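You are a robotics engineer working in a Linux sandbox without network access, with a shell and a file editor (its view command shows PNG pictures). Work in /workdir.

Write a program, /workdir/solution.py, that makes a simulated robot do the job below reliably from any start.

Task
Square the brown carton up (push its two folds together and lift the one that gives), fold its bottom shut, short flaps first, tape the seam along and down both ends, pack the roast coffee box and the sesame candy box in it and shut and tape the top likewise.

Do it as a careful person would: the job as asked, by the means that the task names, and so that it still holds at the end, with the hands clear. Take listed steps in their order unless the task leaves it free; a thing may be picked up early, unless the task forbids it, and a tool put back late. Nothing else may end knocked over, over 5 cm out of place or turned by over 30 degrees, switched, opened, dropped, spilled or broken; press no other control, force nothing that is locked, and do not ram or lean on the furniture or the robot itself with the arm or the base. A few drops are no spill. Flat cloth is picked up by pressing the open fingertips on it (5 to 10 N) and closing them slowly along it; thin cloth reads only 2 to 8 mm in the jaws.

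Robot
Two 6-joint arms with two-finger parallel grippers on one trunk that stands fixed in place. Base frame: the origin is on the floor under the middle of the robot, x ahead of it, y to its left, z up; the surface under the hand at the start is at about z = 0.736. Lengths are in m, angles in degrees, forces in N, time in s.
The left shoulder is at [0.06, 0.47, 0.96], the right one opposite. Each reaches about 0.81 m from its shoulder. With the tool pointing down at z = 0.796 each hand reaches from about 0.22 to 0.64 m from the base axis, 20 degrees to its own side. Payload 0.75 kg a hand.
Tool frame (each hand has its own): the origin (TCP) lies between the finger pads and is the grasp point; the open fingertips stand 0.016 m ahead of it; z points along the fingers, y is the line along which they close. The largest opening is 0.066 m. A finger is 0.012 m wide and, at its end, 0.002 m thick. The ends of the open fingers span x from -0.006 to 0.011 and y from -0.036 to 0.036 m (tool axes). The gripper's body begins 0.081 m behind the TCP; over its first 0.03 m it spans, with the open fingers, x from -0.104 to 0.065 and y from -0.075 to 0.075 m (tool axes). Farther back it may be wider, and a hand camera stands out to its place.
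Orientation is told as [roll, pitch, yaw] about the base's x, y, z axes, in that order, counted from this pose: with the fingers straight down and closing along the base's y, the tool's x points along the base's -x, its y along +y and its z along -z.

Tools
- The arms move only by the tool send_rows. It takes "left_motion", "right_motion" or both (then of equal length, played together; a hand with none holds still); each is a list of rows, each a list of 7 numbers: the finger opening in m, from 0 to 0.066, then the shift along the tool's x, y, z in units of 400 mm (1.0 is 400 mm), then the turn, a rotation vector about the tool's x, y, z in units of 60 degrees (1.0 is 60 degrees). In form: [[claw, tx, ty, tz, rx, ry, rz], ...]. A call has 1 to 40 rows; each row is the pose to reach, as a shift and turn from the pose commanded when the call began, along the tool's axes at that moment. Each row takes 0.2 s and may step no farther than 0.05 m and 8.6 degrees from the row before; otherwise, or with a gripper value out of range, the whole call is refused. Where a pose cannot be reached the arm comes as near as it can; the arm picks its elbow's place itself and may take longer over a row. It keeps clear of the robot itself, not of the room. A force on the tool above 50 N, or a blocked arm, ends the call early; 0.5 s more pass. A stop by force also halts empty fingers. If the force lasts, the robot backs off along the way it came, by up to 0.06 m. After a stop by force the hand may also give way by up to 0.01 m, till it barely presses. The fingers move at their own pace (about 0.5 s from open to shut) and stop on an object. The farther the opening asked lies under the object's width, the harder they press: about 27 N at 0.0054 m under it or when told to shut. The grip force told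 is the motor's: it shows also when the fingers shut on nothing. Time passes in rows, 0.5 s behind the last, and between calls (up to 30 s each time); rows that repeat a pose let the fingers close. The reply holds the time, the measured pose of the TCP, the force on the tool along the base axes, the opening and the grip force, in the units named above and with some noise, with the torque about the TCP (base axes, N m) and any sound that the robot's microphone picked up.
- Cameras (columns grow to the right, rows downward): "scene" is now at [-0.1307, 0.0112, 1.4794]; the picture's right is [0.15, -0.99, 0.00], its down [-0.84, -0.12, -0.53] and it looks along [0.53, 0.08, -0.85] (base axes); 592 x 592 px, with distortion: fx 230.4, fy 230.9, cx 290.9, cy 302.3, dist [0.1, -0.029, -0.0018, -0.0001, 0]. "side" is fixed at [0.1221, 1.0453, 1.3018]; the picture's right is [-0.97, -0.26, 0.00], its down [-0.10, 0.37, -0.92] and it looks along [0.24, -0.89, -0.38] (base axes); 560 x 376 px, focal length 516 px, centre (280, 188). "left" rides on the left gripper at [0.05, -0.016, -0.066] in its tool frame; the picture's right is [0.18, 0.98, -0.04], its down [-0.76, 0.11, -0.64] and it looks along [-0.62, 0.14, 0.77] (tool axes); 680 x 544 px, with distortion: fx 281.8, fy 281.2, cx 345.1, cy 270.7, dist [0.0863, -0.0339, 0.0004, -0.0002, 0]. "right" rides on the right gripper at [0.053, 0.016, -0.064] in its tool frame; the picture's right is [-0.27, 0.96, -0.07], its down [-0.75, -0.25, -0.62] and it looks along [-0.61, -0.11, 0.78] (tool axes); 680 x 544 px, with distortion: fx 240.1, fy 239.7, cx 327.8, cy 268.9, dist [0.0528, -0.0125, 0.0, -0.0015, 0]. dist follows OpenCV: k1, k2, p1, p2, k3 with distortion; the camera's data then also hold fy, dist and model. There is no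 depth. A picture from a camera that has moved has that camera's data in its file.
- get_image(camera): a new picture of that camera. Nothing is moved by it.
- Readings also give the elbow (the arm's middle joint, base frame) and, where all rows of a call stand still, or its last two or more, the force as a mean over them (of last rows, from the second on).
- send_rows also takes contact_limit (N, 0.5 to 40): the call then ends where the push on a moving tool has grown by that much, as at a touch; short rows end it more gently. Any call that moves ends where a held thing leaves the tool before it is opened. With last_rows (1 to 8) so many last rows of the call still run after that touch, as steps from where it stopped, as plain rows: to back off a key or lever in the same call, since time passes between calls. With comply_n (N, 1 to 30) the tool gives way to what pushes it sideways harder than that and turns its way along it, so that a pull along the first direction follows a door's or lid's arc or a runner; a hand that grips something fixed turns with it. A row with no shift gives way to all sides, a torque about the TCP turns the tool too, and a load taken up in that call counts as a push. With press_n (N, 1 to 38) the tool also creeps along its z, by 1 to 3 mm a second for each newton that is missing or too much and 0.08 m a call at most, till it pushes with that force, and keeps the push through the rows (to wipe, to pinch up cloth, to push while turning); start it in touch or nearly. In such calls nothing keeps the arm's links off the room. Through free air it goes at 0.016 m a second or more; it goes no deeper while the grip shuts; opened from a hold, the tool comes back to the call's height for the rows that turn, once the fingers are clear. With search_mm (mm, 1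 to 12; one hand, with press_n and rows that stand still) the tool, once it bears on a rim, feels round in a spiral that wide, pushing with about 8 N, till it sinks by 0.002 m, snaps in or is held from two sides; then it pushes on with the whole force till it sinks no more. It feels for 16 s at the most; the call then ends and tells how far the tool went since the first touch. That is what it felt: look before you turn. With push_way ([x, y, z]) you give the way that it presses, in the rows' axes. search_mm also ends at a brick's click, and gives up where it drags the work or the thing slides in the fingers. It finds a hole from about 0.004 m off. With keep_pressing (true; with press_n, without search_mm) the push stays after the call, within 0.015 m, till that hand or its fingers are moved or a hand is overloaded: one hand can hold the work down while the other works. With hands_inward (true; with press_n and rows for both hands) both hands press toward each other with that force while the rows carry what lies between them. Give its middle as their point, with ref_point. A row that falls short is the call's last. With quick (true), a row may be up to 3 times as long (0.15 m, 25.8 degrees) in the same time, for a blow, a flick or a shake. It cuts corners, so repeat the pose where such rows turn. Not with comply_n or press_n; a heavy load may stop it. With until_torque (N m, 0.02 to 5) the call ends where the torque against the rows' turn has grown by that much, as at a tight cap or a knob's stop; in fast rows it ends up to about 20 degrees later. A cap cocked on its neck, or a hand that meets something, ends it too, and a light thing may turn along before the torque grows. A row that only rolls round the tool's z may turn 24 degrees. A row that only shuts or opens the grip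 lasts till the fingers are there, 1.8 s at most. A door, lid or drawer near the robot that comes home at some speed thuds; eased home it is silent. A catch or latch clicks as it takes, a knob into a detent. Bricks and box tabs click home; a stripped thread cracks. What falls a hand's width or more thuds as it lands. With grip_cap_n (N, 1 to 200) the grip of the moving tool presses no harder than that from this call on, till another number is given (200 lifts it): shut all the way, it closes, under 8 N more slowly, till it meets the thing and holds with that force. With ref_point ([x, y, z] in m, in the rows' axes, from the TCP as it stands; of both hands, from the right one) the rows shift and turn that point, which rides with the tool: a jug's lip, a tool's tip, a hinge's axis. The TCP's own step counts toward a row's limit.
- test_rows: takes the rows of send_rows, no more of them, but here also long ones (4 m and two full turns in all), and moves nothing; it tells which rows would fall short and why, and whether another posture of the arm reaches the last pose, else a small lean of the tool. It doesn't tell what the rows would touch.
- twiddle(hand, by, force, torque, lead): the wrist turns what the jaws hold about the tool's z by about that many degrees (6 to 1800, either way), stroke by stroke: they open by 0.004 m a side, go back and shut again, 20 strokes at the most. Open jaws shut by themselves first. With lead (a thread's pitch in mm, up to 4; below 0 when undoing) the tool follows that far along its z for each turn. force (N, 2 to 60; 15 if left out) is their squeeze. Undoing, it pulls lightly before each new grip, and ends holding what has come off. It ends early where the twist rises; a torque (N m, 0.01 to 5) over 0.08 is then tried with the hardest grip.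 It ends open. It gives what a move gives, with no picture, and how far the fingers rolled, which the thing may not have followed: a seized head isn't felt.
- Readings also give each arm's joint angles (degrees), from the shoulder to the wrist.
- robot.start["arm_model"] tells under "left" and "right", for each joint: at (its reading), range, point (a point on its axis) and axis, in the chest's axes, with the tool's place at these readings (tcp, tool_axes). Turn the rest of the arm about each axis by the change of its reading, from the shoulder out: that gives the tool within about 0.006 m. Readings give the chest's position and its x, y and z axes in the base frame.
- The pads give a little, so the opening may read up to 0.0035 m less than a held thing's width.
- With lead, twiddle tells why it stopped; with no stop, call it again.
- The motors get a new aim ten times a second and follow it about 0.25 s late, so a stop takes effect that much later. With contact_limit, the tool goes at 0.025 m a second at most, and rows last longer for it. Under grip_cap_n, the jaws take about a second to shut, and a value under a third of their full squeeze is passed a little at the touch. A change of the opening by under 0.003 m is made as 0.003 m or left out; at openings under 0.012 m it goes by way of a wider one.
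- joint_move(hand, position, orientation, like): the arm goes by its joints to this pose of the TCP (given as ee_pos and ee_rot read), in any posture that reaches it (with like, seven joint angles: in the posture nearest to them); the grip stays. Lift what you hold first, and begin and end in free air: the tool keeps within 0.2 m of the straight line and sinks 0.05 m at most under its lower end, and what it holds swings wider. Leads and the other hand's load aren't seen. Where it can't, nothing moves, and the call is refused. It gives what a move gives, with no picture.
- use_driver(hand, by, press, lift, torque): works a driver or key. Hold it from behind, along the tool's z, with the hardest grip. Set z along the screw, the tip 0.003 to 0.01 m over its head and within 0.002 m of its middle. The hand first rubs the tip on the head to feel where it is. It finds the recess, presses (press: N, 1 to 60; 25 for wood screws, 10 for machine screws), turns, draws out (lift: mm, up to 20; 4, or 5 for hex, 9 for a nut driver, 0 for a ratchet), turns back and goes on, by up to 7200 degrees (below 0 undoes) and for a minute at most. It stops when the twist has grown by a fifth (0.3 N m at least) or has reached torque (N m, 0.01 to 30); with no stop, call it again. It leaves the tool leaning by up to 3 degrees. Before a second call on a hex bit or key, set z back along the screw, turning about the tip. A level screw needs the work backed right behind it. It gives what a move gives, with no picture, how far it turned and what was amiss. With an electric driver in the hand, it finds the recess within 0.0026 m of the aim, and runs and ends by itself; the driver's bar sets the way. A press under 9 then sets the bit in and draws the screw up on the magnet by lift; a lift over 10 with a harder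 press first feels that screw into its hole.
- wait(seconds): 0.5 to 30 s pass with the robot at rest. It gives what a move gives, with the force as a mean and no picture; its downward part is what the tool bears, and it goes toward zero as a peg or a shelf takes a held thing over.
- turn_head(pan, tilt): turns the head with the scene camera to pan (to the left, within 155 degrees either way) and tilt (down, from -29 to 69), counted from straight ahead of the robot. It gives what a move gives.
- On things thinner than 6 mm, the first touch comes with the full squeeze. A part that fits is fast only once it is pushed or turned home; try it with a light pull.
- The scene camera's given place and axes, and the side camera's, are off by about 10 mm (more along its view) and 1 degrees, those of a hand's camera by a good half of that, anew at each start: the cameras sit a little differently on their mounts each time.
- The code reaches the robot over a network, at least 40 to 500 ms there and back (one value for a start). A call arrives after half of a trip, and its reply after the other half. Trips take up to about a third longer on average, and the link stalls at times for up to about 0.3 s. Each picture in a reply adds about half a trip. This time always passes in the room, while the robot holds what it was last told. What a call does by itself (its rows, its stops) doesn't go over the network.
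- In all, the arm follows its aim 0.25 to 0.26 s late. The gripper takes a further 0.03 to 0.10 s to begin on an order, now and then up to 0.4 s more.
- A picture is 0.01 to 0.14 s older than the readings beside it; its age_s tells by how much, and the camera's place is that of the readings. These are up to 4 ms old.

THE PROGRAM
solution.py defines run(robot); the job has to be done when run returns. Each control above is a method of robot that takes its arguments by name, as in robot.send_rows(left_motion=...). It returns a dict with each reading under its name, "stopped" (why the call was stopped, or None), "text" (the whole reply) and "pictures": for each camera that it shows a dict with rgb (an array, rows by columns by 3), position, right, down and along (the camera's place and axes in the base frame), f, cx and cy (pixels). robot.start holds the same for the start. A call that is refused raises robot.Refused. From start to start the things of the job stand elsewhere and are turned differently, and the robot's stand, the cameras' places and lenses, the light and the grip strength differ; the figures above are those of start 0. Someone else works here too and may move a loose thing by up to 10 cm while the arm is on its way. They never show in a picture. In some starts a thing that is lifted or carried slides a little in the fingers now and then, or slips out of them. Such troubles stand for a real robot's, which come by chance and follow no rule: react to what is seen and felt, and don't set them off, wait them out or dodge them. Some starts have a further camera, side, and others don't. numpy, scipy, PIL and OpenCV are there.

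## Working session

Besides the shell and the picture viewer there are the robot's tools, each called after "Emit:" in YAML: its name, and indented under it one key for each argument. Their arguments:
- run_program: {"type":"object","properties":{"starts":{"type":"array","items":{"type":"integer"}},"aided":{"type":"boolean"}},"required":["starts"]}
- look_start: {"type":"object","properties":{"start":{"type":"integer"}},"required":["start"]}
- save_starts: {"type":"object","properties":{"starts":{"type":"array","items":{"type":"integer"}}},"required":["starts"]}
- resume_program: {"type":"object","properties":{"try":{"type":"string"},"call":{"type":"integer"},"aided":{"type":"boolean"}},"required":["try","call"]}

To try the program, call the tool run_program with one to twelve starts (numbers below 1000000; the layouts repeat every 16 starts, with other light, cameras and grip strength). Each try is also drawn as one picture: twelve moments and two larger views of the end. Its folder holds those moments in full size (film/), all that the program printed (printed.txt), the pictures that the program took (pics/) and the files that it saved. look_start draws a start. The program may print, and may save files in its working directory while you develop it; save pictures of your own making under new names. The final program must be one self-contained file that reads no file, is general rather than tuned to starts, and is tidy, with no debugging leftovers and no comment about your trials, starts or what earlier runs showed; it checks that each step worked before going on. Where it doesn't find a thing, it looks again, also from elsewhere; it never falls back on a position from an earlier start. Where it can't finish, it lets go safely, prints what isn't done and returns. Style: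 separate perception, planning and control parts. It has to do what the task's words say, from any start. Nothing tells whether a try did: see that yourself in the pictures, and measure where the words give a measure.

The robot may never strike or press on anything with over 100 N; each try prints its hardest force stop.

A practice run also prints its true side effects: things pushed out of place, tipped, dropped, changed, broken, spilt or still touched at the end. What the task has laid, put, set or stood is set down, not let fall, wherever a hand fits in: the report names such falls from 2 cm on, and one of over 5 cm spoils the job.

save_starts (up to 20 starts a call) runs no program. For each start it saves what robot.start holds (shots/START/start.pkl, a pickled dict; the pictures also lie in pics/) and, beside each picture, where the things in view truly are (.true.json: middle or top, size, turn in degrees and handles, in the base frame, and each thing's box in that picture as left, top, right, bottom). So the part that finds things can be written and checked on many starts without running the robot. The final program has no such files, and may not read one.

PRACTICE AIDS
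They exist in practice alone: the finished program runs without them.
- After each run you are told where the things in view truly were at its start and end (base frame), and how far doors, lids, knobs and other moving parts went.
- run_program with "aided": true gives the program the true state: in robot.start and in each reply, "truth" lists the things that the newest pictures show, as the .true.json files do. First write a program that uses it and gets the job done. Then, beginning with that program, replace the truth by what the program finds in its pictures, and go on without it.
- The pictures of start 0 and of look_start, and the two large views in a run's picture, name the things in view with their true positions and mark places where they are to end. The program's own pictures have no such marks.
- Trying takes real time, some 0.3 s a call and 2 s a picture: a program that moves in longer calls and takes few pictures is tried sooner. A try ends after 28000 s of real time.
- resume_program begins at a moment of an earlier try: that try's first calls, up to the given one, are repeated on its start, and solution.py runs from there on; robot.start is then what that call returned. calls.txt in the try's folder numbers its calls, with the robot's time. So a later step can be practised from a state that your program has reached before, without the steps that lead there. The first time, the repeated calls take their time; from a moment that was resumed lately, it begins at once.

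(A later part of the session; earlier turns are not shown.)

```bash
cd /workdir && sed -n 1,460p src/h_job.py
```

```text
# ----------------------------------------------------------------------------
# The job
# ----------------------------------------------------------------------------

SHUT = (90, 90, 90, 90)
GENTLE_SQUEEZE, FULL_SQUEEZE = 11, 200
TRIES = 4

LYING_SPREAD = (0.02, 0.02, 0, 0, 0, 5, 6, 0, 0, 0, 0)
SUNKEN_SPREAD = (0.03, 0.03, 0, 0, 0, 8, 15, 0, 0, 0, 0)
HANGING_SPREAD = (0.02, 0.02, 0.01, 10, 10, 10, 10, 0, 0, 0, 0)
STANDING_SPREAD = (0.025, 0.025, 0, 0, 0, 10, 8, 3, 3, 3, 3)
OPEN_SPREAD = (0.025, 0.025, 0, 0, 0, 8, 1.5, 3, 3, 8, 6)
SHUT_SPREAD = (0.025, 0.025, 0, 0, 0, 8, 1.5, 0, 0, 0, 0)


def require(condition, complaint):
    if not condition:
        raise Failure(complaint)


def close_to(a, b, distance, angle):
    return norm((a - b)[:3, 3]) < distance and norm(rotation_between(a, b)) < angle


class Workshop:
    """What is known of the bench and the things on it, and how the arms get about among them."""

    def __init__(self, robot):
        self.rig = Rig(robot)
        self.sight = Sight(self.rig)
        self.left, self.right = self.rig.arms
        self.room = Room(BENCH_HEIGHT, *np.ones(Plan.GRID.shape))
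        self.flat = self.carton = self.gun = None
        self.boxes = {}

    def things(self, *but):
        """The bulk of the things that lie on the bench, without the named ones."""
        bulks = {name: box.shape() for name, box in self.boxes.items()}
        if self.gun is not None:
            bulks["tape gun"] = gun_bulk(self.gun)
        if self.carton or self.flat is not None:
            bulks["carton"] = self.carton.shape() if self.carton else flat_bulk(self.flat)
        return [solid for name, bulk in bulks.items() if name not in but for solid in bulk]

    def views_of(self, name, *arms):
        return [view.without(self.things(name)) for view in self.sight.look(*arms)]

    def glances(self, name, arms):
        """Views in which to seek a thing: as the arms stand, then with the idle ones out of the way, then from their hands."""
        views = self.views_of(name, *arms)
        yield views
        if arms:
            yield views[1:]
            return
        idle = [arm for arm in self.rig.arms if not arm.holds and not arm.push.any()]
        self.park(*idle)
        yield self.views_of(name)
        for arm in idle:
            for share in (0.75, 0):
                for q in self.viewpoints(arm, np.array([0.42, share * arm.model.shoulder[1], self.room.bench]), 0.33, 1):
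                    self.swing(arm, q, OPEN)
                    yield self.views_of(name, arm)[1:]
            self.park(arm)

    def viewpoints(self, arm, target, nearest, count):
        cuboids = self.things()
        return viewpoints(arm.model, target, (nearest, 0.38), lambda q: self.room.clearances(arm.spheres(q), cuboids).min() > 0.06, count)

    def seek(self, name, find, arms):
        for found in map(find, self.glances(name, arms)):
            if found is not None:
                return found
        raise Failure(f"the {name} is not to be seen")

    def see_flat(self, *arms):
        self.flat = self.seek("carton", lambda views: find_flat_carton(views, self.room.bench, last=self.flat), arms)
        self.carton = None
        return self.flat

    def see_carton(self, guess, spread, *arms, resting=True, or_else=()):
        carton = find_carton(self.views_of("carton", *arms), (guess, *or_else), spread, self.room.bench if resting else None)
        require(carton, "the carton does not look as it should")
        self.flat, self.carton = None, carton
        return carton

    def see_box(self, name, *arms):
        self.boxes[name] = self.seek(name, lambda views: find_box(views, self.room, name), arms)
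        return self.boxes[name]

    def see_gun(self, *arms):
        self.gun = self.seek("tape gun", lambda views: find_gun(views, self.room.bench, self.gun), arms)
        return self.gun

    def map_room(self, view, bench):
        self.room = Room(bench, *survey_bench(view, bench, self.things()))

    def survey(self, view, bench):
        """Finds the bench's extent, and what shows of the gun and the boxes, in a view in which the flat carton is known."""
        self.boxes, self.gun = {}, find_gun([view.without(flat_shape(self.flat))], bench)
        self.map_room(view, bench)
        for name in 2 * list(BOX_SIZES):
            box = find_box([view.without(self.things(name))], self.room, name)
            if box:
                self.boxes[name] = box
        self.map_room(view, bench)

    def swing(self, arm, goal, grip=None):
        """Takes an arm to these joint angles, round whatever is in the way and never turning its load over."""
        arm.ease()
        other = self.rig.other(arm)
        cuboids, others = self.things(), other.spheres(other.q)
        least = min(0.02, elbow_room(arm.model, arm.aim_q), elbow_room(arm.model, goal)) - 0.005

        def allowed(q):
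            return arm.model.tool(q)[2, :3] @ arm.cargo.top > -0.3 and elbow_room(arm.model, q) > least

        def clearances(spheres):
            return self.room.clearances(spheres, cuboids, others)

        for _ in range(TRIES):
            route = Router(arm.spheres, clearances, allowed, arm.aim_q, goal).route()
            require(route, f"the {arm.name} arm finds no way")
            with suppress(FellShort):
                return self.rig.swing(arm, route, grip)
        raise Failure(f"the {arm.name} arm does not follow its way")

    def travel(self, arm, *poses, grip=None):
        """Takes a hand to the first pose, in a posture from which it can go on through the others."""
        path = best_path(arm.model, list(poses), arm.aim_q)
        require(path, f"the {arm.name} hand cannot reach {poses[-1][:3, 3].round(2)}")
        self.swing(arm, path[0], grip)

    def park(self, *arms):
        for arm in arms:
            self.swing(arm, PARKED)


class Job(Workshop):
    """The steps of the job. Each one looks first, and checks what it has done."""

    def __init__(self, robot):
        super().__init__(robot)
        self.places = self.gun_home = self.gun_grip = self.held_box = None
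        self.gun_way_back, self.astray, self.packed = np.eye(4), list(BOX_SIZES), {}

    # Getting ready

    def calibrate(self):
        """Looks at the flat carton from many sides, to learn where the cameras and the fingers truly are."""
        for arm in self.rig.arms:
            self.rig.swing(arm, [PARKED], OPEN)
        for pan, tilt in ((0, 55), (15, 48), (-15, 62)):
            self.rig.call("turn_head", pan=pan, tilt=tilt)
            self.rig.wait(0.5)
            shots = [self.sight.shot()]
            scene = shots[0][2]
            self.flat = before = find_flat_carton([scene], BENCH_HEIGHT, 0.015)
            if before is not None:
                break
        else:
            raise Failure("the flat carton is not to be seen")
        self.survey(scene, before[2, 3])
        target = flat_middle(before)[:3, 3]
        for arm in self.rig.arms:
            for q in telling_views(arm.model, self.viewpoints(arm, target, 0.22, 90), target, 8):
                self.swing(arm, q)
                self.rig.wait(0.5)
                shots.append(self.sight.shot(arm))
            self.park(arm)
        require(close_to(before, self.see_flat(), 0.003, 1), "the carton was moved while it was measured")
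        calibration = Calibration({arm.name: arm.told for arm in self.rig.arms}, scene.camera, before)
        require(np.percentile(calibration.solve(shots), 25) > 0.5, "the cameras do not agree")
        self.sight.scene_camera, self.flat = calibration.scene, placed(calibration.base)
        for arm in self.rig.arms:
            arm.model = calibration.arms[arm.name]

    def choose_places(self):
        view = self.sight.look()[0]
        self.survey(view, self.flat[2, 3])
        self.see_gun()
        for name in BOX_SIZES.keys() - self.boxes.keys():
            self.see_box(name)
        self.map_room(view, self.room.bench)
        self.park(self.left, self.right)
        self.places = Places(self.room, self.right.model, self.gun)

    def make_room(self):
        """Sets the next box down beside the work place, ready for packing; the handiest one comes first."""
        for name in set(self.astray) - self.boxes.keys():
            self.see_box(name)
        name = max(self.astray, key=lambda name: max((grasp[0] for grasp in self.grasps(self.left, name, SHIFTING_GRIPS)), default=-99))
        self.set_aside(name)
        self.astray.remove(name)

    # Boxes

    def grasps(self, arm, name, grips):
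        cuboids = self.things(name)
        return box_grasps(arm.model, self.boxes[name], lambda spheres: self.room.clearances(spheres, cuboids), grips)

    def take_box(self, arm, name, grips):
        for _ in range(3):
            grasps = self.grasps(arm, name, grips)
            require(grasps, f"the {arm.name} hand cannot take the {name}")
            _, expected, grip = grasps[0]
            self.travel(arm, backed(expected.base @ grip, 0.1), expected.base @ grip, grip=OPEN)
            box = self.see_box(name, arm)
            box = replace(box, base=box.base @ turn_z(180 * (box.base[:3, 0] @ expected.base[:3, 0] < 0)))
            if close_to(box.base, expected.base, 0.015, 12):
                break
        else:
            raise Failure(f"the {name} does not stay in its place")
        grip = raised(grip, box.size[2] - expected.size[2])
        tool = box.base @ grip
        self.rig.steer(arm.to(backed(tool, 0.04)), most=2, speed=0.08)
        self.rig.reach_down(arm, tool)
        self.rig.move(arm.to(grip=0), hold=5, grip_cap_n=GENTLE_SQUEEZE)
        require(abs(arm.gap + 0.002 - box.size[1]) < 0.009, f"the fingers missed the {name}")
        self.held_box = self.boxes.pop(name), grip
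        arm.cargo = Cargo(filling_spheres(box.shape(), tool), tool[2, :3], 5000 * box.size.prod())
        self.rig.hoist(arm, 0.04)

    def release_box(self, arm):
        self.held_box, arm.cargo = None, arm.NOTHING
        self.rig.move(arm.to())
        self.rig.move(arm.to(grip=min(OPEN, arm.gap + 0.014)), hold=2)
        self.rig.move(arm.to(), grip_cap_n=FULL_SQUEEZE)

    def put_box(self, arm, places):
        box, grip = self.held_box

        def reachable(base):
            path = best_path(arm.model, [raised(base @ grip, 0.06), base @ grip], PARKED)
            return path and all(min(elbow_room(arm.model, q), *self.room.clearances(arm_spheres(arm.model.links(q), OPEN))) > 0.005
                                for q in path)

        base = next(filter(reachable, places), None)
        require(base is not None, f"there is no room for the {box.name}")
        self.travel(arm, raised(base @ grip, 0.04), base @ grip)
        self.rig.steer(arm.to(raised(base @ grip, 0.012), raised(base @ grip, -0.001)), most=3)
        self.release_box(arm)
        self.boxes[box.name] = replace(box, base=base)
        self.rig.move(arm.to(raised(arm.aim, 0.06), grip=OPEN))

    def set_aside(self, name):
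        box = self.see_box(name)
        if not self.grasps(self.left, name, SHIFTING_GRIPS):
            self.park(self.left)
            self.take_box(self.right, name, SHIFTING_GRIPS)
            self.put_box(self.right, relay_places(self.room, self.left.model, box, self.things()))
            self.park(self.right)
        self.take_box(self.left, name, SHIFTING_GRIPS)
        self.put_box(self.left, parking_places(self.room, self.left.model, self.places, box, self.things()))

    # Squaring the carton up

    def span(self):
        return norm(apply(self.left.pose, TIP * Z) - apply(self.right.pose, TIP * Z))

    def slide_flat(self, goal, offset):
        """Takes the flat carton between the fingertips and brings it toward a goal, close over the bench."""
        rig, start = self.rig, self.flat
        problem = {arm: arm.model for arm in rig.arms}, self.room, self.things("carton"), start, goal
        plan = sliding_plan(*problem) or pushing_plan(*problem)
        require(plan, "the hands do not get at the flat carton's edges")

        def at(stage, out, height, force=0):
            return [arm.to(raised(at_edge(edges[stage], *stance, out), height + offset), push=-force * edges[stage][:3, 1])
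                    for arm, (edges, stance) in plan.items()]

        def clamped():
            return self.span() > norm(apply(self.left.aim - self.right.aim, TIP * Z)) - 0.016

        for arm, (edges, stance) in plan.items():
            tools = [at_edge(edge, *stance, 0.008) for edge in edges]
            self.travel(arm, raised(tools[0], 0.07), *tools, grip=0)
        if not close_to(self.see_flat(), start, 0.005, 2):
            return
        for out, height in ((0.015, 0.025), (0.015, 0.01), (0.014, 0.003), (0.01, 0.002), (0.006, 0.001), (0.002, 0)):
            rig.steer(*at(0, out, height), most=3)
        rig.move(*at(0, -0.002, 0), speed=0.02)
        if len(plan) == 1:
            rig.move(*at(-1, 0, 0.001), speed=0.02, contact_limit=30)
            return rig.move(*at(-1, 0.012, 0.05))
        rig.move(*at(0, 0, 0, 7))
        for stage in range(4):
            rig.move(*at(stage, 0, 0.011, 7), speed=0.05)
            if not clamped():
                break
        rig.move(*at(stage, 0, 0.005, 7))
        rig.move(*at(stage, 0.015, 0.005), speed=0.04)
        rig.move(*at(stage, 0.015, 0.055))

    def lay_out(self):
        """Brings the flat carton to where both hands reach its folds."""
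        goal = self.places.opening
        for offset in (0, 0, -0.001, 0, 0.001, -0.002, 0):
            if close_to(flat_middle(self.see_flat()), flat_middle(goal), 0.016, 5):
                return
            self.slide_flat(goal, offset)
        raise Failure("the flat carton does not follow the fingers")

    def squeeze_folds(self, offset):
        """Pushes the two folds together and lifts the right one. It only gives if the fingertip is level with its hinge."""
        rig, left, right, base = self.rig, self.left, self.right, self.flat
        self.travel(left, at_left_fold(base, 0.02, 0.06), at_left_fold(base), grip=OPEN)
        self.travel(right, raised(at_right_fold(base, 2, 0.02), 0.055), at_right_fold(base, 2),
                    at_right_fold(base, 95, lean=45), grip=OPEN)
        if not close_to(self.see_flat(left, right), base, 0.015, 4):
            return False
        base, along = self.flat, self.flat[:3, 0]

        def at(out, height, force=0, corner=2):
            return (left.to(raised(at_left_fold(base, out), height), push=force * along),
                    right.to(raised(at_right_fold(base, corner, out), height + offset), push=-force * along))

        rig.move(left.to(grip=0), right.to(grip=0))
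        for out, height in ((0.014, 0.02), (0.009, 0.006), (0.005, 0)):
            rig.steer(*at(out, height), most=1.5)
        rig.move(*at(-0.002, 0), speed=0.02)
        rig.move(*at(0, 0, 7))
        rig.move(at(0, 0.015, 7)[1], speed=0.03)
        flat_span = self.span()
        for force in range(7, 26, 3):
            rig.move(*at(0, 0, force, 24), speed=0.04)
            require(self.span() > flat_span - 0.035, "the fingers slipped off a fold")
            if self.span() < flat_span - 0.006:
                return True
        rig.move(*at(0, 0.003, 7), speed=0.04)
        rig.move(*at(0.015, 0.003), speed=0.04)
        rig.move(*at(0.02, 0.05))
        return False

    def lift_fold(self, base, corner):
        """Takes the right fold on from a corner's angle until the carton lies square; the right hand stays on it."""
        rig, left, right, along = self.rig, self.left, self.right, base[:3, 0]
        upward = [at_right_fold(base, angle, lean=45) for angle in (50, 60, 70, 80, 88, 95) if angle > corner]
        rig.move(left.to(push=along), right.to(*upward, push=-along), speed=0.06)
        rig.move(right.to(push=-10 * Z - 2 * along))
        rig.move(left.to(at_left_fold(base, 0.04, 0.006), at_left_fold(base, 0.08, 0.1, 55), push=0))
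        require(self.see_carton(Carton.lying(base, 93), LYING_SPREAD).corner > 75, "the carton sank back")

    def open_up(self):
        """Opens the carton until it lies square on a long wall."""
        if self.carton:
            return self.open_again()
        for offset in (0.002, 0.004, 0, 0.003, 0.001):
            self.lay_out()
            if self.squeeze_folds(offset):
                break
        else:
            raise Failure("the carton did not give")
        base, along = self.flat, self.flat[:3, 0]
        self.rig.move(self.left.to(at_left_fold(base, 0, 0.004), push=6 * along),
                      self.right.to(at_right_fold(base, 40), push=-6 * along), speed=0.04)
        self.carton = Carton.lying(base, 40)
        self.lift_fold(base, 40)

    def open_again(self):
        """Takes up the folds of a carton that was open and has sunk back part way."""
        left, right = self.left, self.right
        corner = self.see_carton(self.carton, SUNKEN_SPREAD).corner
        base = self.carton.middle @ inverse(Carton.lying(np.eye(4), corner).middle)
        under_fold = [backed(at_right_fold(base, corner, out, 45), -0.008) for out in (0.05, 0.015, 0.002)]
        self.travel(left, at_left_fold(base, 0.02, 0.06), at_left_fold(base), grip=0)
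        self.travel(right, *under_fold, at_right_fold(base, 95, lean=45), grip=0)
        self.rig.steer(left.to(at_left_fold(base, 0.02, 0.02), at_left_fold(base, 0.012, 0.006), at_left_fold(base, 0.002, 0.004)),
                       right.to(*under_fold), most=2)
        self.lift_fold(base, corner)

    def stand_up(self):
        """Takes the lying carton by a short bottom flap and stands it on its top flaps."""
        rig, left, right = self.rig, self.left, self.right
        goal = Carton(raised(self.places.squaring, HALF_TUBE) @ turn_z(-10), 55)
        if not right.push.any():
            if self.see_carton(goal, STANDING_SPREAD, or_else=[Carton.lying(self.places.opening, 45)]).middle[2, 2] > 0.9:
                return
            self.open_again()
        carton = self.carton
        hold = pinching(carton, -1, 38, 0.018, 0.107)
        first, last = carton.end_wall(-1), goal.end_wall(-1)

        def tool(share, lift):
            middle = first[:3, 3] + share * (last - first)[:3, 3]
            middle[2] = self.room.bench + lift + SIDE * cos(90 * share) + HALF_TUBE * sin(90 * share)
            turn = heading(first) + share * wrap(heading(last) - heading(first))
            return shift(*middle) @ turn_z(turn) @ turn_x(90 - 90 * share) @ inverse(first) @ hold

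        way = [tool(share, 0.03) for share in (0.05, 0.25, 0.5, 0.75, 1)]
        self.travel(left, backed(hold, 0.055), hold, *way, grip=0.045)
        rig.steer(left.to(backed(hold, 0.04), hold), most=2, speed=0.08)
        self.pinch(left)
        rig.move(right.to(push=0))
        outward = carton.middle[:3, 0]
        rig.move(right.to(shift(*0.04 * outward + 0.01 * Z) @ right.aim, shift(*0.13 * outward + 0.1 * Z) @ right.aim), speed=0.08)
        self.park(right)
        rig.move(left.to(*way), speed=0.08)
        guess = Carton(raised(last, 0.03) @ inverse(Carton(np.eye(4), 66).end_wall(-1)), 66)
        hanging = self.see_carton(guess, HANGING_SPREAD, resting=False)
        goal = replace(goal, corner=hanging.corner)
        down = goal.middle @ inverse(hanging.middle) @ left.pose
        rig.move(left.to(raised(down, 0.02)), speed=0.06)
        rig.move(left.to(down), speed=0.03)
        rig.move(left.to(grip=0.035), hold=2)
        rig.move(left.to(raised(down, 0.06)))
        self.see_carton(goal, STANDING_SPREAD)

    def pinch(self, *arms):
        for arm in arms:
            arm.ease()
        self.rig.move(*(arm.to(grip=0) for arm in arms), hold=2)
        require(all(arm.holds and arm.gap < 2 * CARD for arm in arms), "the fingers missed a flap")

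    def take_flaps(self, spread, ways):
        """Pinches flaps; ways gives, for each arm, the hold and the poses after it as a function of the carton."""
        for _ in range(3):
            expected = self.carton
            for arm, way in ways.items():
                self.travel(arm, backed(way(expected)[0], 0.065), *way(expected), grip=0.045)
            carton = self.see_carton(expected, spread, *ways)
            holds = {arm: way(carton)[0] for arm, way in ways.items()}
            if all(close_to(hold, ways[arm](expected)[0], 0.025, 15) for arm, hold in holds.items()):
                self.rig.steer(*(arm.to(backed(hold, 0.045), hold) for arm, hold in holds.items()), most=2, speed=0.08)
                return self.pinch(*ways)
        raise Failure("the carton does not stay in its place")

    def square_up(self):
        """Bends the corners past square until they no longer spring back; the left hand keeps its hold."""
        rig, left, right = self.rig, self.left, self.right
        holds = {left: lambda carton: pinching(carton, -1, 6), right: lambda carton: pinching(carton, 1, -25)}

        def carry(*stages):
            cartons = [Carton(raised(self.places.squaring, HALF_TUBE + lift) @ turn_z(turn), corner) for turn, corner, lift in stages]
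            rig.move(*(arm.to(*map(hold, cartons)) for arm, hold in holds.items()), speed=0.08)
            return cartons[-1]

        for corner in (148, 160, 168):
            self.take_flaps(STANDING_SPREAD, {left: lambda carton: [holds[left](carton)],
                                              right: lambda carton: [holds[right](carton)]})
            carry((-35, 100, 0.004), (-60, 125, 0.004), (-70, corner, 0.004))
            rig.wait(15)
            goal = carry((-60, 125, 0.004), (-35, 100, 0.004), (0, 90, 0.004), (0, 90, 0))
            rig.move(left.to(grip=0.04), right.to(grip=0.04), hold=2)
            rig.move(left.to(backed(left.aim, 0.07)), right.to(backed(right.aim, 0.075)))
            if abs(self.see_carton(goal, STANDING_SPREAD).corner - 90) < 5:
                return
        raise Failure("the carton does not stay square")

    # Folding

    def splay(self, place):
        """Brings the carton to a place by its long flaps, and bends them outward so that a hand gets in."""
        rig, left, right = self.rig, self.left, self.right
        goal = Carton(place, upper=(*self.carton.upper[:2], -47, -12), lower=self.carton.lower).resting(self.room.bench)

        def way(side, angle):
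            return lambda carton: [by_edge(carton.rim, side, carton.upper[2 + (side > 0)]), by_edge(goal.rim, side, angle)]
```

```bash
cd /workdir && sed -n 460,904p src/h_job.py
```

```text
            return lambda carton: [by_edge(carton.rim, side, carton.upper[2 + (side > 0)]), by_edge(goal.rim, side, angle)]

        def bend(*angles):
            rig.move(left.to(*(by_edge(goal.rim, 1, angle / 3) for angle in angles)),
                     right.to(*(by_edge(goal.rim, -1, angle) for angle in angles)), speed=0.08)

        self.take_flaps(OPEN_SPREAD, {left: way(1, -15), right: way(-1, -47)})
        if self.carton.upper[2] > -42:
            bend(-45, -65, -84)
            rig.wait(10)
            bend(-65)
        bend(-47)
        rig.move(left.to(grip=0.03), right.to(grip=0.03), hold=2)
        rig.move(left.to(backed(left.aim, 0.07)), right.to(backed(right.aim, 0.08)))
        require(self.see_carton(goal, OPEN_SPREAD).upper[2] < -33, "the long flap does not stay aside")

    def fold_short_flaps(self):
        """Ends with the open right hand holding both of them down."""
        rig, left, right = self.rig, self.left, self.right
        self.take_flaps(OPEN_SPREAD, {right: lambda carton: [pinching(carton, 1, -25, 0)]})
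        rig.move(right.to(push=-10 * Z))
        rim = self.carton.rim
        self.travel(left, raised(on_near_flap(rim, -25, 0.06), 0.05), on_near_flap(rim, 99, 0.044), grip=0.064)
        rig.move(left.to(on_near_flap(rim, -12, 0.055)))
        rig.steer(left.to(*(on_near_flap(rim, angle, 0.055 - angle / 9000) for angle in (10, 30, 50, 70, 86, 99))), again=1)
        rig.move(left.to(on_near_flap(rim, 99, 0.044, 0.052), grip=0.052))
        left.ease(keep_force=True)
        rig.move(right.to(push=0))
        rig.move(right.to(grip=0.02), hold=1)
        rig.move(right.to(on_far_flap(rim, -10, 0.055), grip=OPEN), speed=0.05)
        rig.steer(right.to(*(on_far_flap(rim, angle, 0.055 - angle / 12000) for angle in (10, 30, 50, 70, 90, 100))), left.to())
        rig.steer(right.to(on_far_flap(rim, 98, 0.075), on_short_flaps(rim)), left.to(), speed=0.04, again=1)
        left.ease()
        rig.move(left.to(grip=0.06))
        rig.move(left.to(raised(left.aim, 0.05), leaning(rim, (-0.13, 0.05, 0.13), -26, 10), push=0), speed=0.08)
        rig.steer(right.to(), most=16, again=2)
        self.carton = replace(self.carton, upper=(96, 96, *self.carton.upper[2:]))

    def fold_long_flaps(self):
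        """Ends with the open left hand astride the seam, holding both of them down."""
        rig, left, right = self.rig, self.left, self.right

        def way(carton):
            return [by_corner(carton.rim, angle) for angle in np.linspace(carton.upper[3], 58, 6)]

        self.take_flaps(OPEN_SPREAD, {left: way})
        rim = self.carton.rim
        rig.move(left.to(*way(self.carton)))
        for angle, lag, gap in ((63, 15, 0.014), (70, 38, 0.024), (80, 65, 0.03), (90, 102, 0.03), (91, 114, 0.03)):
            rig.steer(left.to(by_corner(rim, angle, lag, gap), grip=gap), most=6)
        left.ease()
        rig.move(left.to(push=-8 * Z))
        right.ease()
        rig.move(right.to(raised(right.aim, 0.04), shift(*-0.04 * rim[:3, 1]) @ backed(raised(right.aim, 0.04), 0.08), grip=0.04), speed=0.08)
        rig.move(left.to(on_left_flap(rim, 0), grip=0), speed=0.04)
        rig.move(left.to(push=-28 * Z))
        self.carton = replace(self.carton, upper=(90, 90, self.carton.upper[2], 90))
        rim = self.see_carton(self.carton, OPEN_SPREAD).rim
        require(apply(inverse(rim) @ left.pose, TIP * Z)[1] > 0.008, "the left hand slid off its flap")
        sweep = [on_right_flap(rim, angle) for angle in (-45, -15, 5, 25, 45, 62, 78)] + [on_right_flap(rim, 90, 0.05)]
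        self.travel(right, on_right_flap(rim, -65, 0.095), *sweep, grip=0)
        rig.steer(right.to(*sweep), most=7)
        right.ease()
        rig.move(right.to(push=-15 * Z))
        rig.move(left.to(push=-3 * Z))
        for share in np.linspace(0, 1, 5):
            rig.move(left.to(blend(on_left_flap(rim, 0.012), astride_seam(rim, 0.012), share), grip=share * OPEN), speed=0.05)
        rig.steer(left.to(astride_seam(rim, 0), push=-8 * Z), most=3)
        rig.move(left.to(push=-28 * Z), right.to(push=0))
        rig.move(right.to(backed(right.aim, 0.12)))
        self.park(right)
        self.see_carton(replace(self.carton, upper=SHUT), SHUT_SPREAD)

    def fold(self):
        self.splay(self.places.sealing)
        self.fold_short_flaps()
        self.fold_long_flaps()

    # Taping

    def grip_gun(self, grip):
        """Shuts the right hand on the handle of the lying gun, unless that turns out to have been moved."""
        rig, right, expected = self.rig, self.right, self.gun
        self.travel(right, raised(expected @ grip, 0.1), expected @ grip, grip=OPEN)
        if not close_to(self.see_gun(right), expected, 0.015, 8):
            return False
        tool = self.gun @ grip
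        rig.steer(right.to(raised(tool, 0.055), grip=0.05), most=2, speed=0.08)
        rig.reach_down(right, tool)
        rig.move(right.to(grip=0), hold=4)
        require(0.016 < right.gap < 0.028, "the fingers missed the tape gun")
        return True

    def release_gun(self, base):
        rig, right = self.rig, self.right
        self.gun, self.gun_grip, right.cargo = base, None, right.NOTHING
        right.ease()
        rig.move(right.to(), hold=1)
        rig.move(right.to(grip=0.05), hold=2)
        rig.move(right.to(raised(right.aim, 0.08)))

    def drag_gun(self, goal):
        """Draws a gun whose handle is out of reach toward a goal, with the fingertips pressed on its hub."""
        rig, right, way = self.rig, self.right, (goal - self.gun)[:3, 3]
        above, down = (on_gun(right.model, self.gun, height) for height in (0.04, 0))
        stroke = shift(*way * min(1, 0.1 / (norm(way) + 1e-9)))
        self.travel(right, above, down, stroke @ down, grip=0)
        rig.steer(right.to(above, down), most=2)
        rig.move(right.to(push=-14 * Z))
        rig.steer(right.to(stroke @ down), speed=0.04, again=1)
        right.ease()
        rig.move(right.to(right.pose, push=0))
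        rig.move(right.to(raised(right.aim, 0.08)))
        self.gun = stroke @ self.gun

    def slide_gun(self, goal):
        """Slides the lying gun toward a goal, and tells by what change of its pose that would be undone."""
        right, start, others = self.right, self.gun, self.things("tape gun")
        stroke = gun_stroke(right.model, lambda spheres: self.room.clearances(spheres, others), start, goal)
        if stroke is None:
            self.drag_gun(goal)
            return inverse(self.gun) @ start
        grip, end = stroke
        if not self.grip_gun(grip):
            return np.eye(4)
        self.rig.steer(right.to(raised(end, 0.001) @ grip), most=4, again=1)
        self.release_gun(end)
        return inverse(end) @ start

    def lift_gun(self):
        """Picks the gun up; where it lies awkwardly for the grip that it is worked with, it is slid a little first."""
        self.see_gun()
        for _ in range(5):
            place = next(gun_places(self.right.model, self.gun, GUN_GRIP, 7), None)
            require(place is not None, "the tape gun is out of reach")
            if not close_to(place, self.gun, 0.001, 1):
                place = next(gun_places(self.right.model, self.gun, GUN_GRIP, 15), place)
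                self.gun_way_back = self.slide_gun(place) @ self.gun_way_back
            elif self.grip_gun(GUN_GRIP):
                self.gun_home, self.gun = self.gun, None
                self.hold_gun(GUN_GRIP)
                self.rig.move(self.right.to(raised(self.right.aim, 0.06)), speed=0.04)
                return self.hold_gun(about_hold(turn_y(-4)) @ GUN_GRIP)
        raise Failure("the tape gun does not stay in its place")

    def bring_gun(self):
        """Brings the gun upright to the carton's far end."""
        rim = self.see_carton(self.carton, SHUT_SPREAD).rim
        way = (rolling(rim @ shift(y=-0.13), 0.14, 0.02, 0), rolling(rim, 0.14, -TAIL, 0),
               rolling(rim, 0, 0, 0), rolling(rim, -0.126, -TAIL, 58))
        self.travel(self.right, *(gun @ self.gun_grip for gun in way))
        self.see_held_gun()

    def hold_gun(self, grip):
        self.gun_grip = grip
        self.right.cargo = Cargo(filling_spheres(gun_bulk(np.eye(4)), grip), grip[2, :3], GUN_WEIGHT,
                                 apply(inverse(grip), GUN_MIDDLE), apply(inverse(grip), ROLLER))

    def see_held_gun(self):
        base = find_held_gun(self.sight.look(self.right), self.right.pose @ inverse(self.gun_grip))
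        require(base is not None, "the tape gun does not sit in the hand")
        self.hold_gun(inverse(base) @ self.right.pose)

    def return_gun(self):
        right, places = self.right, (self.gun_home @ about_hold(turn_z(turn)) for turn in (0, 5, -5, 10, -10))
        tools = ([raised(place @ self.gun_grip, height) for height in (0.05, 0.015, 0)] for place in places)
        way = next((way for way in tools if best_path(right.model, way, PARKED)), None)
        require(way, "the tape gun's place is out of reach")
        self.travel(right, *way)
        self.rig.steer(right.to(*way[1:]), most=3, speed=0.04)
        self.release_gun(way[-1] @ inverse(self.gun_grip))
        self.gun_home = None

    def restore_gun(self):
        """Sees to it that the gun lies where it is due: it is laid down there or, if it lies elsewhere, slid there."""
        if self.gun_grip is not None:
            self.return_gun()
        for _ in range(7):
            if self.gun_home is None or close_to(self.see_gun(), self.gun_home, 0.018, 8):
                self.gun_home = None
                return
            self.slide_gun(self.gun_home)
            self.park(self.right)
        raise Failure("the tape gun is not back in its place")

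    def lay_strip(self):
        """Lays one strip up the far end, along the seam and down the near end, and cuts it."""
        rig, left, right, rim = self.rig, self.left, self.right, self.carton.rim
        far, wall = rim[:3, 0], END + ROLLER_RADIUS

        def tool(along, height, tilt=0):
            return rolling(rim, along, height, tilt) @ self.gun_grip

        def roll(along, height, tilt, push):
            rig.move(right.to(tool(along, height, tilt), push=push), speed=0.035)

        def roller():
            return apply(inverse(rim) @ right.pose, right.cargo.nose)

        rig.steer(right.to(shift(*-0.08 * rim[:3, 1]) @ tool(0.145, -0.02), tool(0.14, -TAIL)), most=2, speed=0.08)
        rig.listen()
        roll(wall, -TAIL, 0, 0)
        for force in (6, 8, 10):
            roll(wall, -TAIL, 0, -force * far)
            if "rip" in rig.listen():
                break
        else:
            raise Failure("the tape does not take")
        right.ease()
        roll(wall, -0.012, 6, -force * far)
        on_wall = roller()[0]
        for height in np.arange(-0.004, 0.03, 0.003):
            roll(wall - 0.004, height, 6, -force * far)
            if roller()[0] < on_wall - 0.009:
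                break
        for height in max(height, roller()[2] - 0.002) + np.arange(0, 0.013, 0.003):
            roll(0.108, height, 6, -5 * far)
            if roller()[0] < on_wall - 0.014:
                break
        else:
            raise Failure("the roller is caught at the carton's edge")
        roll(0.095, ROLLER_RADIUS, 6, -4 * far - 4 * Z)
        roll(0.06, ROLLER_RADIUS, 5, -2 * far - 8 * Z)
        roll(0.02, ROLLER_RADIUS, 5, -2 * far - 12 * Z)
        require("rip" in rig.listen(), "the tape does not unwind")
        rig.move(left.to(push=0))
        rig.move(left.to(raised(left.aim, 0.03)))
        rig.move(left.to(shift(*0.07 * rim[:3, 1]) @ left.aim, beside_seam(rim, 0.025), grip=0))
        rig.move(left.to(beside_seam(rim, 0.005)), speed=0.06)
        rig.move(left.to(push=-25 * Z))
        for along, tilt in ((-0.03, 25), (-0.08, 45), (-0.105, 58)):
            roll(along, ROLLER_RADIUS, tilt, -6 * Z)
        on_top = roller()[2]
        for along in np.arange(-0.111, -0.14, -0.003):
            roll(along, 0, 58, -6 * Z)
            if roller()[2] < on_top - 0.015:
                break
        roll(-wall, -0.02, 58, 4.5 * far)
        give = np.clip(wall + roller()[0], 0, 0.008)
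        roll(give - wall, -0.032, 58, 6 * far)
        rig.listen()
        for tilt in (45, 40, 35, 30):
            roll(give - wall, -0.035, tilt, 4 * far)
            if "snap" in rig.listen():
                break
        else:
            raise Failure("the tape was not cut")
        rig.move(right.to(tool(-0.15, 0.01 - TAIL, tilt), shift(*-0.04 * rim[:3, 1]) @ tool(-0.16, 0.04, tilt), push=0), speed=0.05)
        rig.move(left.to(push=0))
        rig.move(left.to(backed(left.aim, 0.1)))

    def hold_seam(self):
        """Sets the left hand astride the seam again."""
        self.let_go(self.left)
        rim = self.see_carton(self.carton, SHUT_SPREAD).rim
        self.travel(self.left, astride_seam(rim, 0.07), astride_seam(rim, 0), grip=OPEN)
        self.rig.steer(self.left.to(astride_seam(rim, 0), push=-8 * Z), most=3)
        self.rig.move(self.left.to(push=-28 * Z))

    def tape(self):
        if not close_to(self.left.aim, astride_seam(self.carton.rim, 0), 0.03, 15):
            self.hold_seam()
        if self.gun_grip is None:
            self.restore_gun()
            self.lift_gun()
        self.bring_gun()
        self.lay_strip()
        try:
            self.attempt(self.restore_gun)
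        except Failure:
            self.let_go(self.right)
        self.check_seal()

    def check_seal(self):
        """Looks at the seam and the near end from the head, and at the far end from the right hand."""
        right, rim = self.right, self.see_carton(self.carton, SHUT_SPREAD).rim
        seam = [(along, 0, CARD / 2) for along in np.linspace(-0.1, 0.1, 21)]
        near, far = ([(along, 0, -depth) for depth in np.linspace(0.008, 0.03, 6)] for along in (-END, END))
        view = self.views_of("carton")[0]
        require(taped_share(view, rim, seam) > 0.9, "the seam is not taped all along")
        require(taped_share(view, rim, near) > 0.8, "the tape does not run down the near end")
        self.travel(right, facing(right.model, apply(rim, (0.24, -0.12, 0.1)), apply(rim, far[-1]), -Z), grip=OPEN)
        rim = self.see_carton(self.carton, SHUT_SPREAD, right).rim
        require(taped_share(self.sight.shot(right)[2], rim, far) > 0.8, "the tape does not run down the far end")
        self.park(right)

    # Packing

    def push_over_to_left(self):
        """Pushes the carton to where the left hand can lie level at its side."""
        rig, right, goal = self.rig, self.right, self.places.turning
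        foot = raised(self.see_carton(self.carton, SHUT_SPREAD).middle, -HALF_TUBE)
        way = unit(foot[:3, 1] + goal[:3, 1]) * max(0.01, (goal - foot)[1, 3])
        goal = pose(foot[:3, 3] + way, goal[:3, :3])
        self.travel(right, clamping(foot, -1, 0, 0.12, 0.035), clamping(goal, -1, 0, 0.088), grip=OPEN)
        rig.move(right.to(clamping(foot, -1, 0, 0.088, 0.01), clamping(goal, -1, 0, 0.088)), speed=0.04)
        rig.move(right.to(clamping(goal, -1, 0, 0.088, 0.02)))
        self.see_carton(replace(self.carton, middle=raised(goal, HALF_TUBE)), SHUT_SPREAD)

    def turn_over(self):
        rig, left, right, goal = self.rig, self.left, self.right, self.places.turned
        hands = ((left, 1), (right, -1))
        stages = ((0, 0.115), (20, 0.15), (45, 0.162), (90, 0.155), (135, 0.162), (160, 0.15), (180, 0.11))

        def way(side):
            return [clamping(foot, side, *stage) for stage in stages] + [clamping(goal, side, 180, 0.105)]

        self.push_over_to_left()
        foot = raised(self.carton.middle, -HALF_TUBE)
        for arm, side in hands:
            self.travel(arm, clamping(foot, side, 0, 0.12, 0.035), *way(side), grip=0.05 * (side > 0))
        require(close_to(raised(self.see_carton(self.carton, SHUT_SPREAD).middle, -HALF_TUBE), foot, 0.015, 6), "the carton was moved")
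        foot = raised(self.carton.middle, -HALF_TUBE)
        rig.steer(*(arm.to(clamping(foot, side, 0, 0.092, 0.012)) for arm, side in hands), most=2)
        rig.move(*(arm.to(clamping(foot, side, 0, 0.092)) for arm, side in hands), speed=0.04)
        rig.move(*(arm.to(push=-10 * side * foot[:3, 1]) for arm, side in hands))
        rig.move(*(arm.to(*way(side)[:-1]) for arm, side in hands), speed=0.08)
        rig.move(*(arm.to(way(side)[-1], clamping(goal, side, 180, 0.086), push=-10 * side * goal[:3, 1]) for arm, side in hands), speed=0.03)
        rig.move(left.to(push=0), right.to(push=0))
        rig.move(*(arm.to(clamping(goal, side, 180, 0.09, 0.02), clamping(goal, side, 180, 0.15, 0.04)) for arm, side in hands), speed=0.06)
        self.see_carton(Carton(goal, lower=90), OPEN_SPREAD)

    def pack(self, name):
        """Sets a box crosswise in the carton, beside what is in it; far from the middle it leans, for the hand to fit in."""
        rig, left = self.rig, self.left
        if name not in self.boxes and self.see_packed(name):
            return
        self.see_box(name)
        if not self.grasps(left, name, PACKING_GRIPS):
            self.set_aside(name)
        self.take_box(left, name, PACKING_GRIPS)
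        box, grip = self.held_box
        along = -0.065
        for taken in self.packed.values():
            along = np.copysign(np.clip(0.085 - abs(taken), 0.014, 0.065), -taken)
        entry = np.clip(along, 0, 0.025)
        lean = 480 * (np.clip(along, -0.03, 0.03) - along)

        def tool(height, along=entry, lean=0):
            across = min(0.008, height / 8)
            height += 2 * CARD - HALF_SHUT + box.size[1] / 2 * abs(sin(lean))
            return self.carton.middle @ shift(along, across, height) @ turn_y(lean) @ turn_z(90) @ grip

        self.travel(left, tool(0.2), tool(0.085), tool(0, along, lean))
        self.see_carton(self.carton, OPEN_SPREAD)
        way = [*map(tool, (0.18, 0.13, 0.085)), *(tool(height, along, lean) for height in (0.065, 0.035, 0.012, 0))]
        try:
            rig.steer(left.to(*way), most=2, speed=0.07)
            require(abs(left.lag[2]) < 0.03, f"the {name} does not go in")
            self.release_box(left)
        finally:
            rig.move(left.to(backed(left.aim, 0.035), tool(0.085), tool(0.19)), speed=0.08)
        require(self.see_packed(name), f"the {name} is not in the carton")

    def see_packed(self, name):
        """Looks for a box in the carton from the left hand, from more than one side because the boxes are glossy."""
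        left, middle = self.left, self.see_carton(self.carton, OPEN_SPREAD).middle
        for eye in ((0.05, 0.04, 0.28), (0, 0.11, 0.28), (-0.05, 0.05, 0.28)):
            self.travel(left, facing(left.model, apply(middle, eye), middle[:3, 3], -middle[:3, 1]), grip=OPEN)
            along = find_packed(self.sight.look(left)[1], self.carton, name)
            if along is not None:
                self.packed[name] = along
                return True
        return False

    # Keeping order

    def tidy_up(self):
        """Slides the gun back by as much as it had to be slid before, and takes the hands away."""
        if not close_to(self.gun_way_back, np.eye(4), 0.001, 1):
            self.gun_home, self.gun_way_back = self.gun @ self.gun_way_back, np.eye(4)
        self.park(self.left, self.right)
        self.restore_gun()

    def clear_hand(self, arm):
        """Sets down what the hand still holds, or else draws it back from what it touches."""
        arm.ease()
        self.rig.move(arm.to(arm.pose, push=0))
        if arm.holds and arm.cargo.weight:
            self.rig.move(arm.to(raised(arm.aim, 0.03)), speed=0.05)
            if self.held_box is None:
                return self.return_gun()
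            box = self.held_box[0]
            return self.put_box(arm, [box.base, *parking_places(self.room, self.left.model, self.places, box, self.things())])
        if arm.cargo.weight:
            self.held_box, self.gun_grip, arm.cargo = None, None, arm.NOTHING
        if arm.holds:
            self.rig.move(arm.to(grip=min(OPEN, arm.gap + 0.025)), hold=2)
        self.rig.move(arm.to(backed(arm.aim, 0.07)), speed=0.06, grip_cap_n=FULL_SQUEEZE)

    def let_go(self, *arms):
        for arm in arms:
            for _ in range(TRIES):
                with suppress(Failure):
                    self.clear_hand(arm)
                if not arm.cargo.weight:
                    break
        for arm in arms:
            with suppress(Failure):
                self.park(arm)

    def attempt(self, step, *arguments):
        """Does a step; where it fails, the hands let go and begin it anew. Flaps that wait for their tape stay held."""
        for left in range(TRIES, 0, -1):
            try:
                return step(*arguments)
            except Failure as failure:
                if left == 1:
                    raise
                print(f"Trying again, because {failure}")
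                self.let_go(*([self.right] if step == self.tape else self.rig.arms))
                require(self.held_box is None, "a box could not be set down")

    def steps(self):
        """What has to be done, in its order, with the step that does it and that step's arguments."""
        return {"find the carton": [self.calibrate],
                "find the other things": [self.choose_places],
                "set one box ready": [self.make_room],
                "set the other box ready": [self.make_room],
                "open the carton": [self.open_up],
                "stand it up": [self.stand_up],
                "square it": [self.square_up],
                "fold the bottom shut": [self.fold],
                "tape the bottom": [self.tape],
                "turn the carton over": [self.turn_over],
                "spread its top flaps": [lambda: self.splay(self.places.packing)],
                "pack the roast coffee box": [self.pack, "roast coffee box"],
                "pack the sesame candy box": [self.pack, "sesame candy box"],
                "fold the top shut": [self.fold],
                "tape the top": [self.tape],
                "put the tape gun back": [self.tidy_up]}


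def run(robot):
    job = Job(robot)
    undone = job.steps()
    try:
        for what, step in job.steps().items():
            job.attempt(*step)
            del undone[what]
    except Exception as trouble:
        print(f"Giving up, because {trouble}. Not done: {'; '.join(undone)}.")
        job.let_go(*job.rig.arms)
    else:
        print("The carton is packed, shut and taped.")
```

```bash
cd /workdir && cat dev/lc.sh; W=150 dev/lc.sh 098_start67 168 186; ls runs/098_start67 runs/098_start67/film | head -60
```

```text
#!/bin/bash
# usage: lc.sh RUN fromcall tocall
python3 - "$@" <<'PY'
import sys,re,os
run,a,b=sys.argv[1],int(sys.argv[2]),int(sys.argv[3]); n=0
for l in open(f'/workdir/runs/{run}/log.txt'):
    m=re.match(r'\s*(?:STOP |heard )?(\d+) ',l)
    if m: n=int(m[1])
    if a<=n<=b:
        l=re.sub(r'\[([a-z_]+:[0-9]+)[^]]*\]',r'\1',l); l=re.sub(r' g0\.0| \d+s(?= )|fold_|_flaps','',l); l=re.sub(r'\[ +','[',re.sub(r' +',' ',l)).strip()
        if not l.startswith('heard') or 'snap' in l or 'crack' in l: print(l[:int(os.environ.get('W',170))])
PY
168 see_carton stand_up:379 [0.395 0.002 0.781] h-115.9 tilt90 c41 [1 1 4 0] err [2 0 0] | sup [0.03, 0.44, 0.48, 1.0] 1.9s
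170 see_carton open_again:365 [0.395 0.002 0.781] h-115.8 tilt90 c40 [1 1 4 0] err [2 0 0] | sup [1.0] 0.1s
171 swing:127 l [483 178 802] lag[1 3 -2] F[-5 3 2]
172 swing:127 r [299 -203 836] lag[1 2 -1] F[2 0 2]
173 open_again:370 l [484 177 760] lag[0 4 -1] F[-5 2 4] | r [299 -203 836] lag[1 2 0] F[0 0 2]
174 open_again:370 l [486 174 748] lag[-5 -1 -2] F[-3 1 3] | r [317 -169 836] lag[-2 0 -1] F[-2 -4 2]
175 open_again:370 l [476 164 743] lag[0 0 1] F[1 0 2] | r [320 -158 834] lag[1 1 1] F[-2 -3 1]
176 lift_fold:341 l [479 168 742] lag[-2 -4 2] F[0 4 3] | r [374 -47 893] lag[0 0 1] F[-6 -9 1]
177 lift_fold:342 r [370 -46 890] lag[4 0 4] F[0 0 2]
178 lift_fold:343 l [512 237 838] lag[0 -1 -1] F[0 1 -4]
180 see_carton lift_fold:344 [0.464 0.093 0.807] h-116.8 tilt90 c89 [0 0 0 0] err [8 -40 -61][30 2 -86][24 -10 -12][46 32 -36] | bbf=-1 btf=0 bw=104 f
181 swing:127 l [381 259 860] lag[0 2 -1] F[-2 2 3] g45.2
182 stand_up:394 l [391 254 850] lag[0 1 -1] F[-3 1 2] g45.2
183 stand_up:394 l [418 241 826] lag[1 1 -1] F[-4 1 2] g45.2
184 pinch:414 l [419 241 826] lag[0 0 -1] F[-4 1 3]
184 Trying again, because the fingers missed a flap
185 clear_hand:837 l [419 241 825] lag[0 0 1] F[0 1 -2]
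186 clear_hand:848 l [369 267 868] lag[0 -2 1] F[2 -1 -3]
runs/098_start67:
calls.txt
film
film.png
log.txt
pics
printed.txt
rec.pkl
solution.py
v168_carton.pkl
v168_carton.png
v170_carton.pkl
v170_carton.png
v180_carton.pkl
v180_carton.png
v192_carton.pkl
v192_carton.png
v194_carton.pkl
v194_carton.png
v204_carton.pkl
v204_carton.png
v217_carton.pkl
v217_carton.png
v219_carton.pkl
v219_carton.png
v229_carton.pkl
v229_carton.png

runs/098_start67/film:
00_222s.png
01_249s.png
02_255s.png
03_276s.png
04_281s.png
05_309s.png
06_312s.png
07_334s.png
08_353s.png
09_367s.png
10_386s.png
11_399s.png
```

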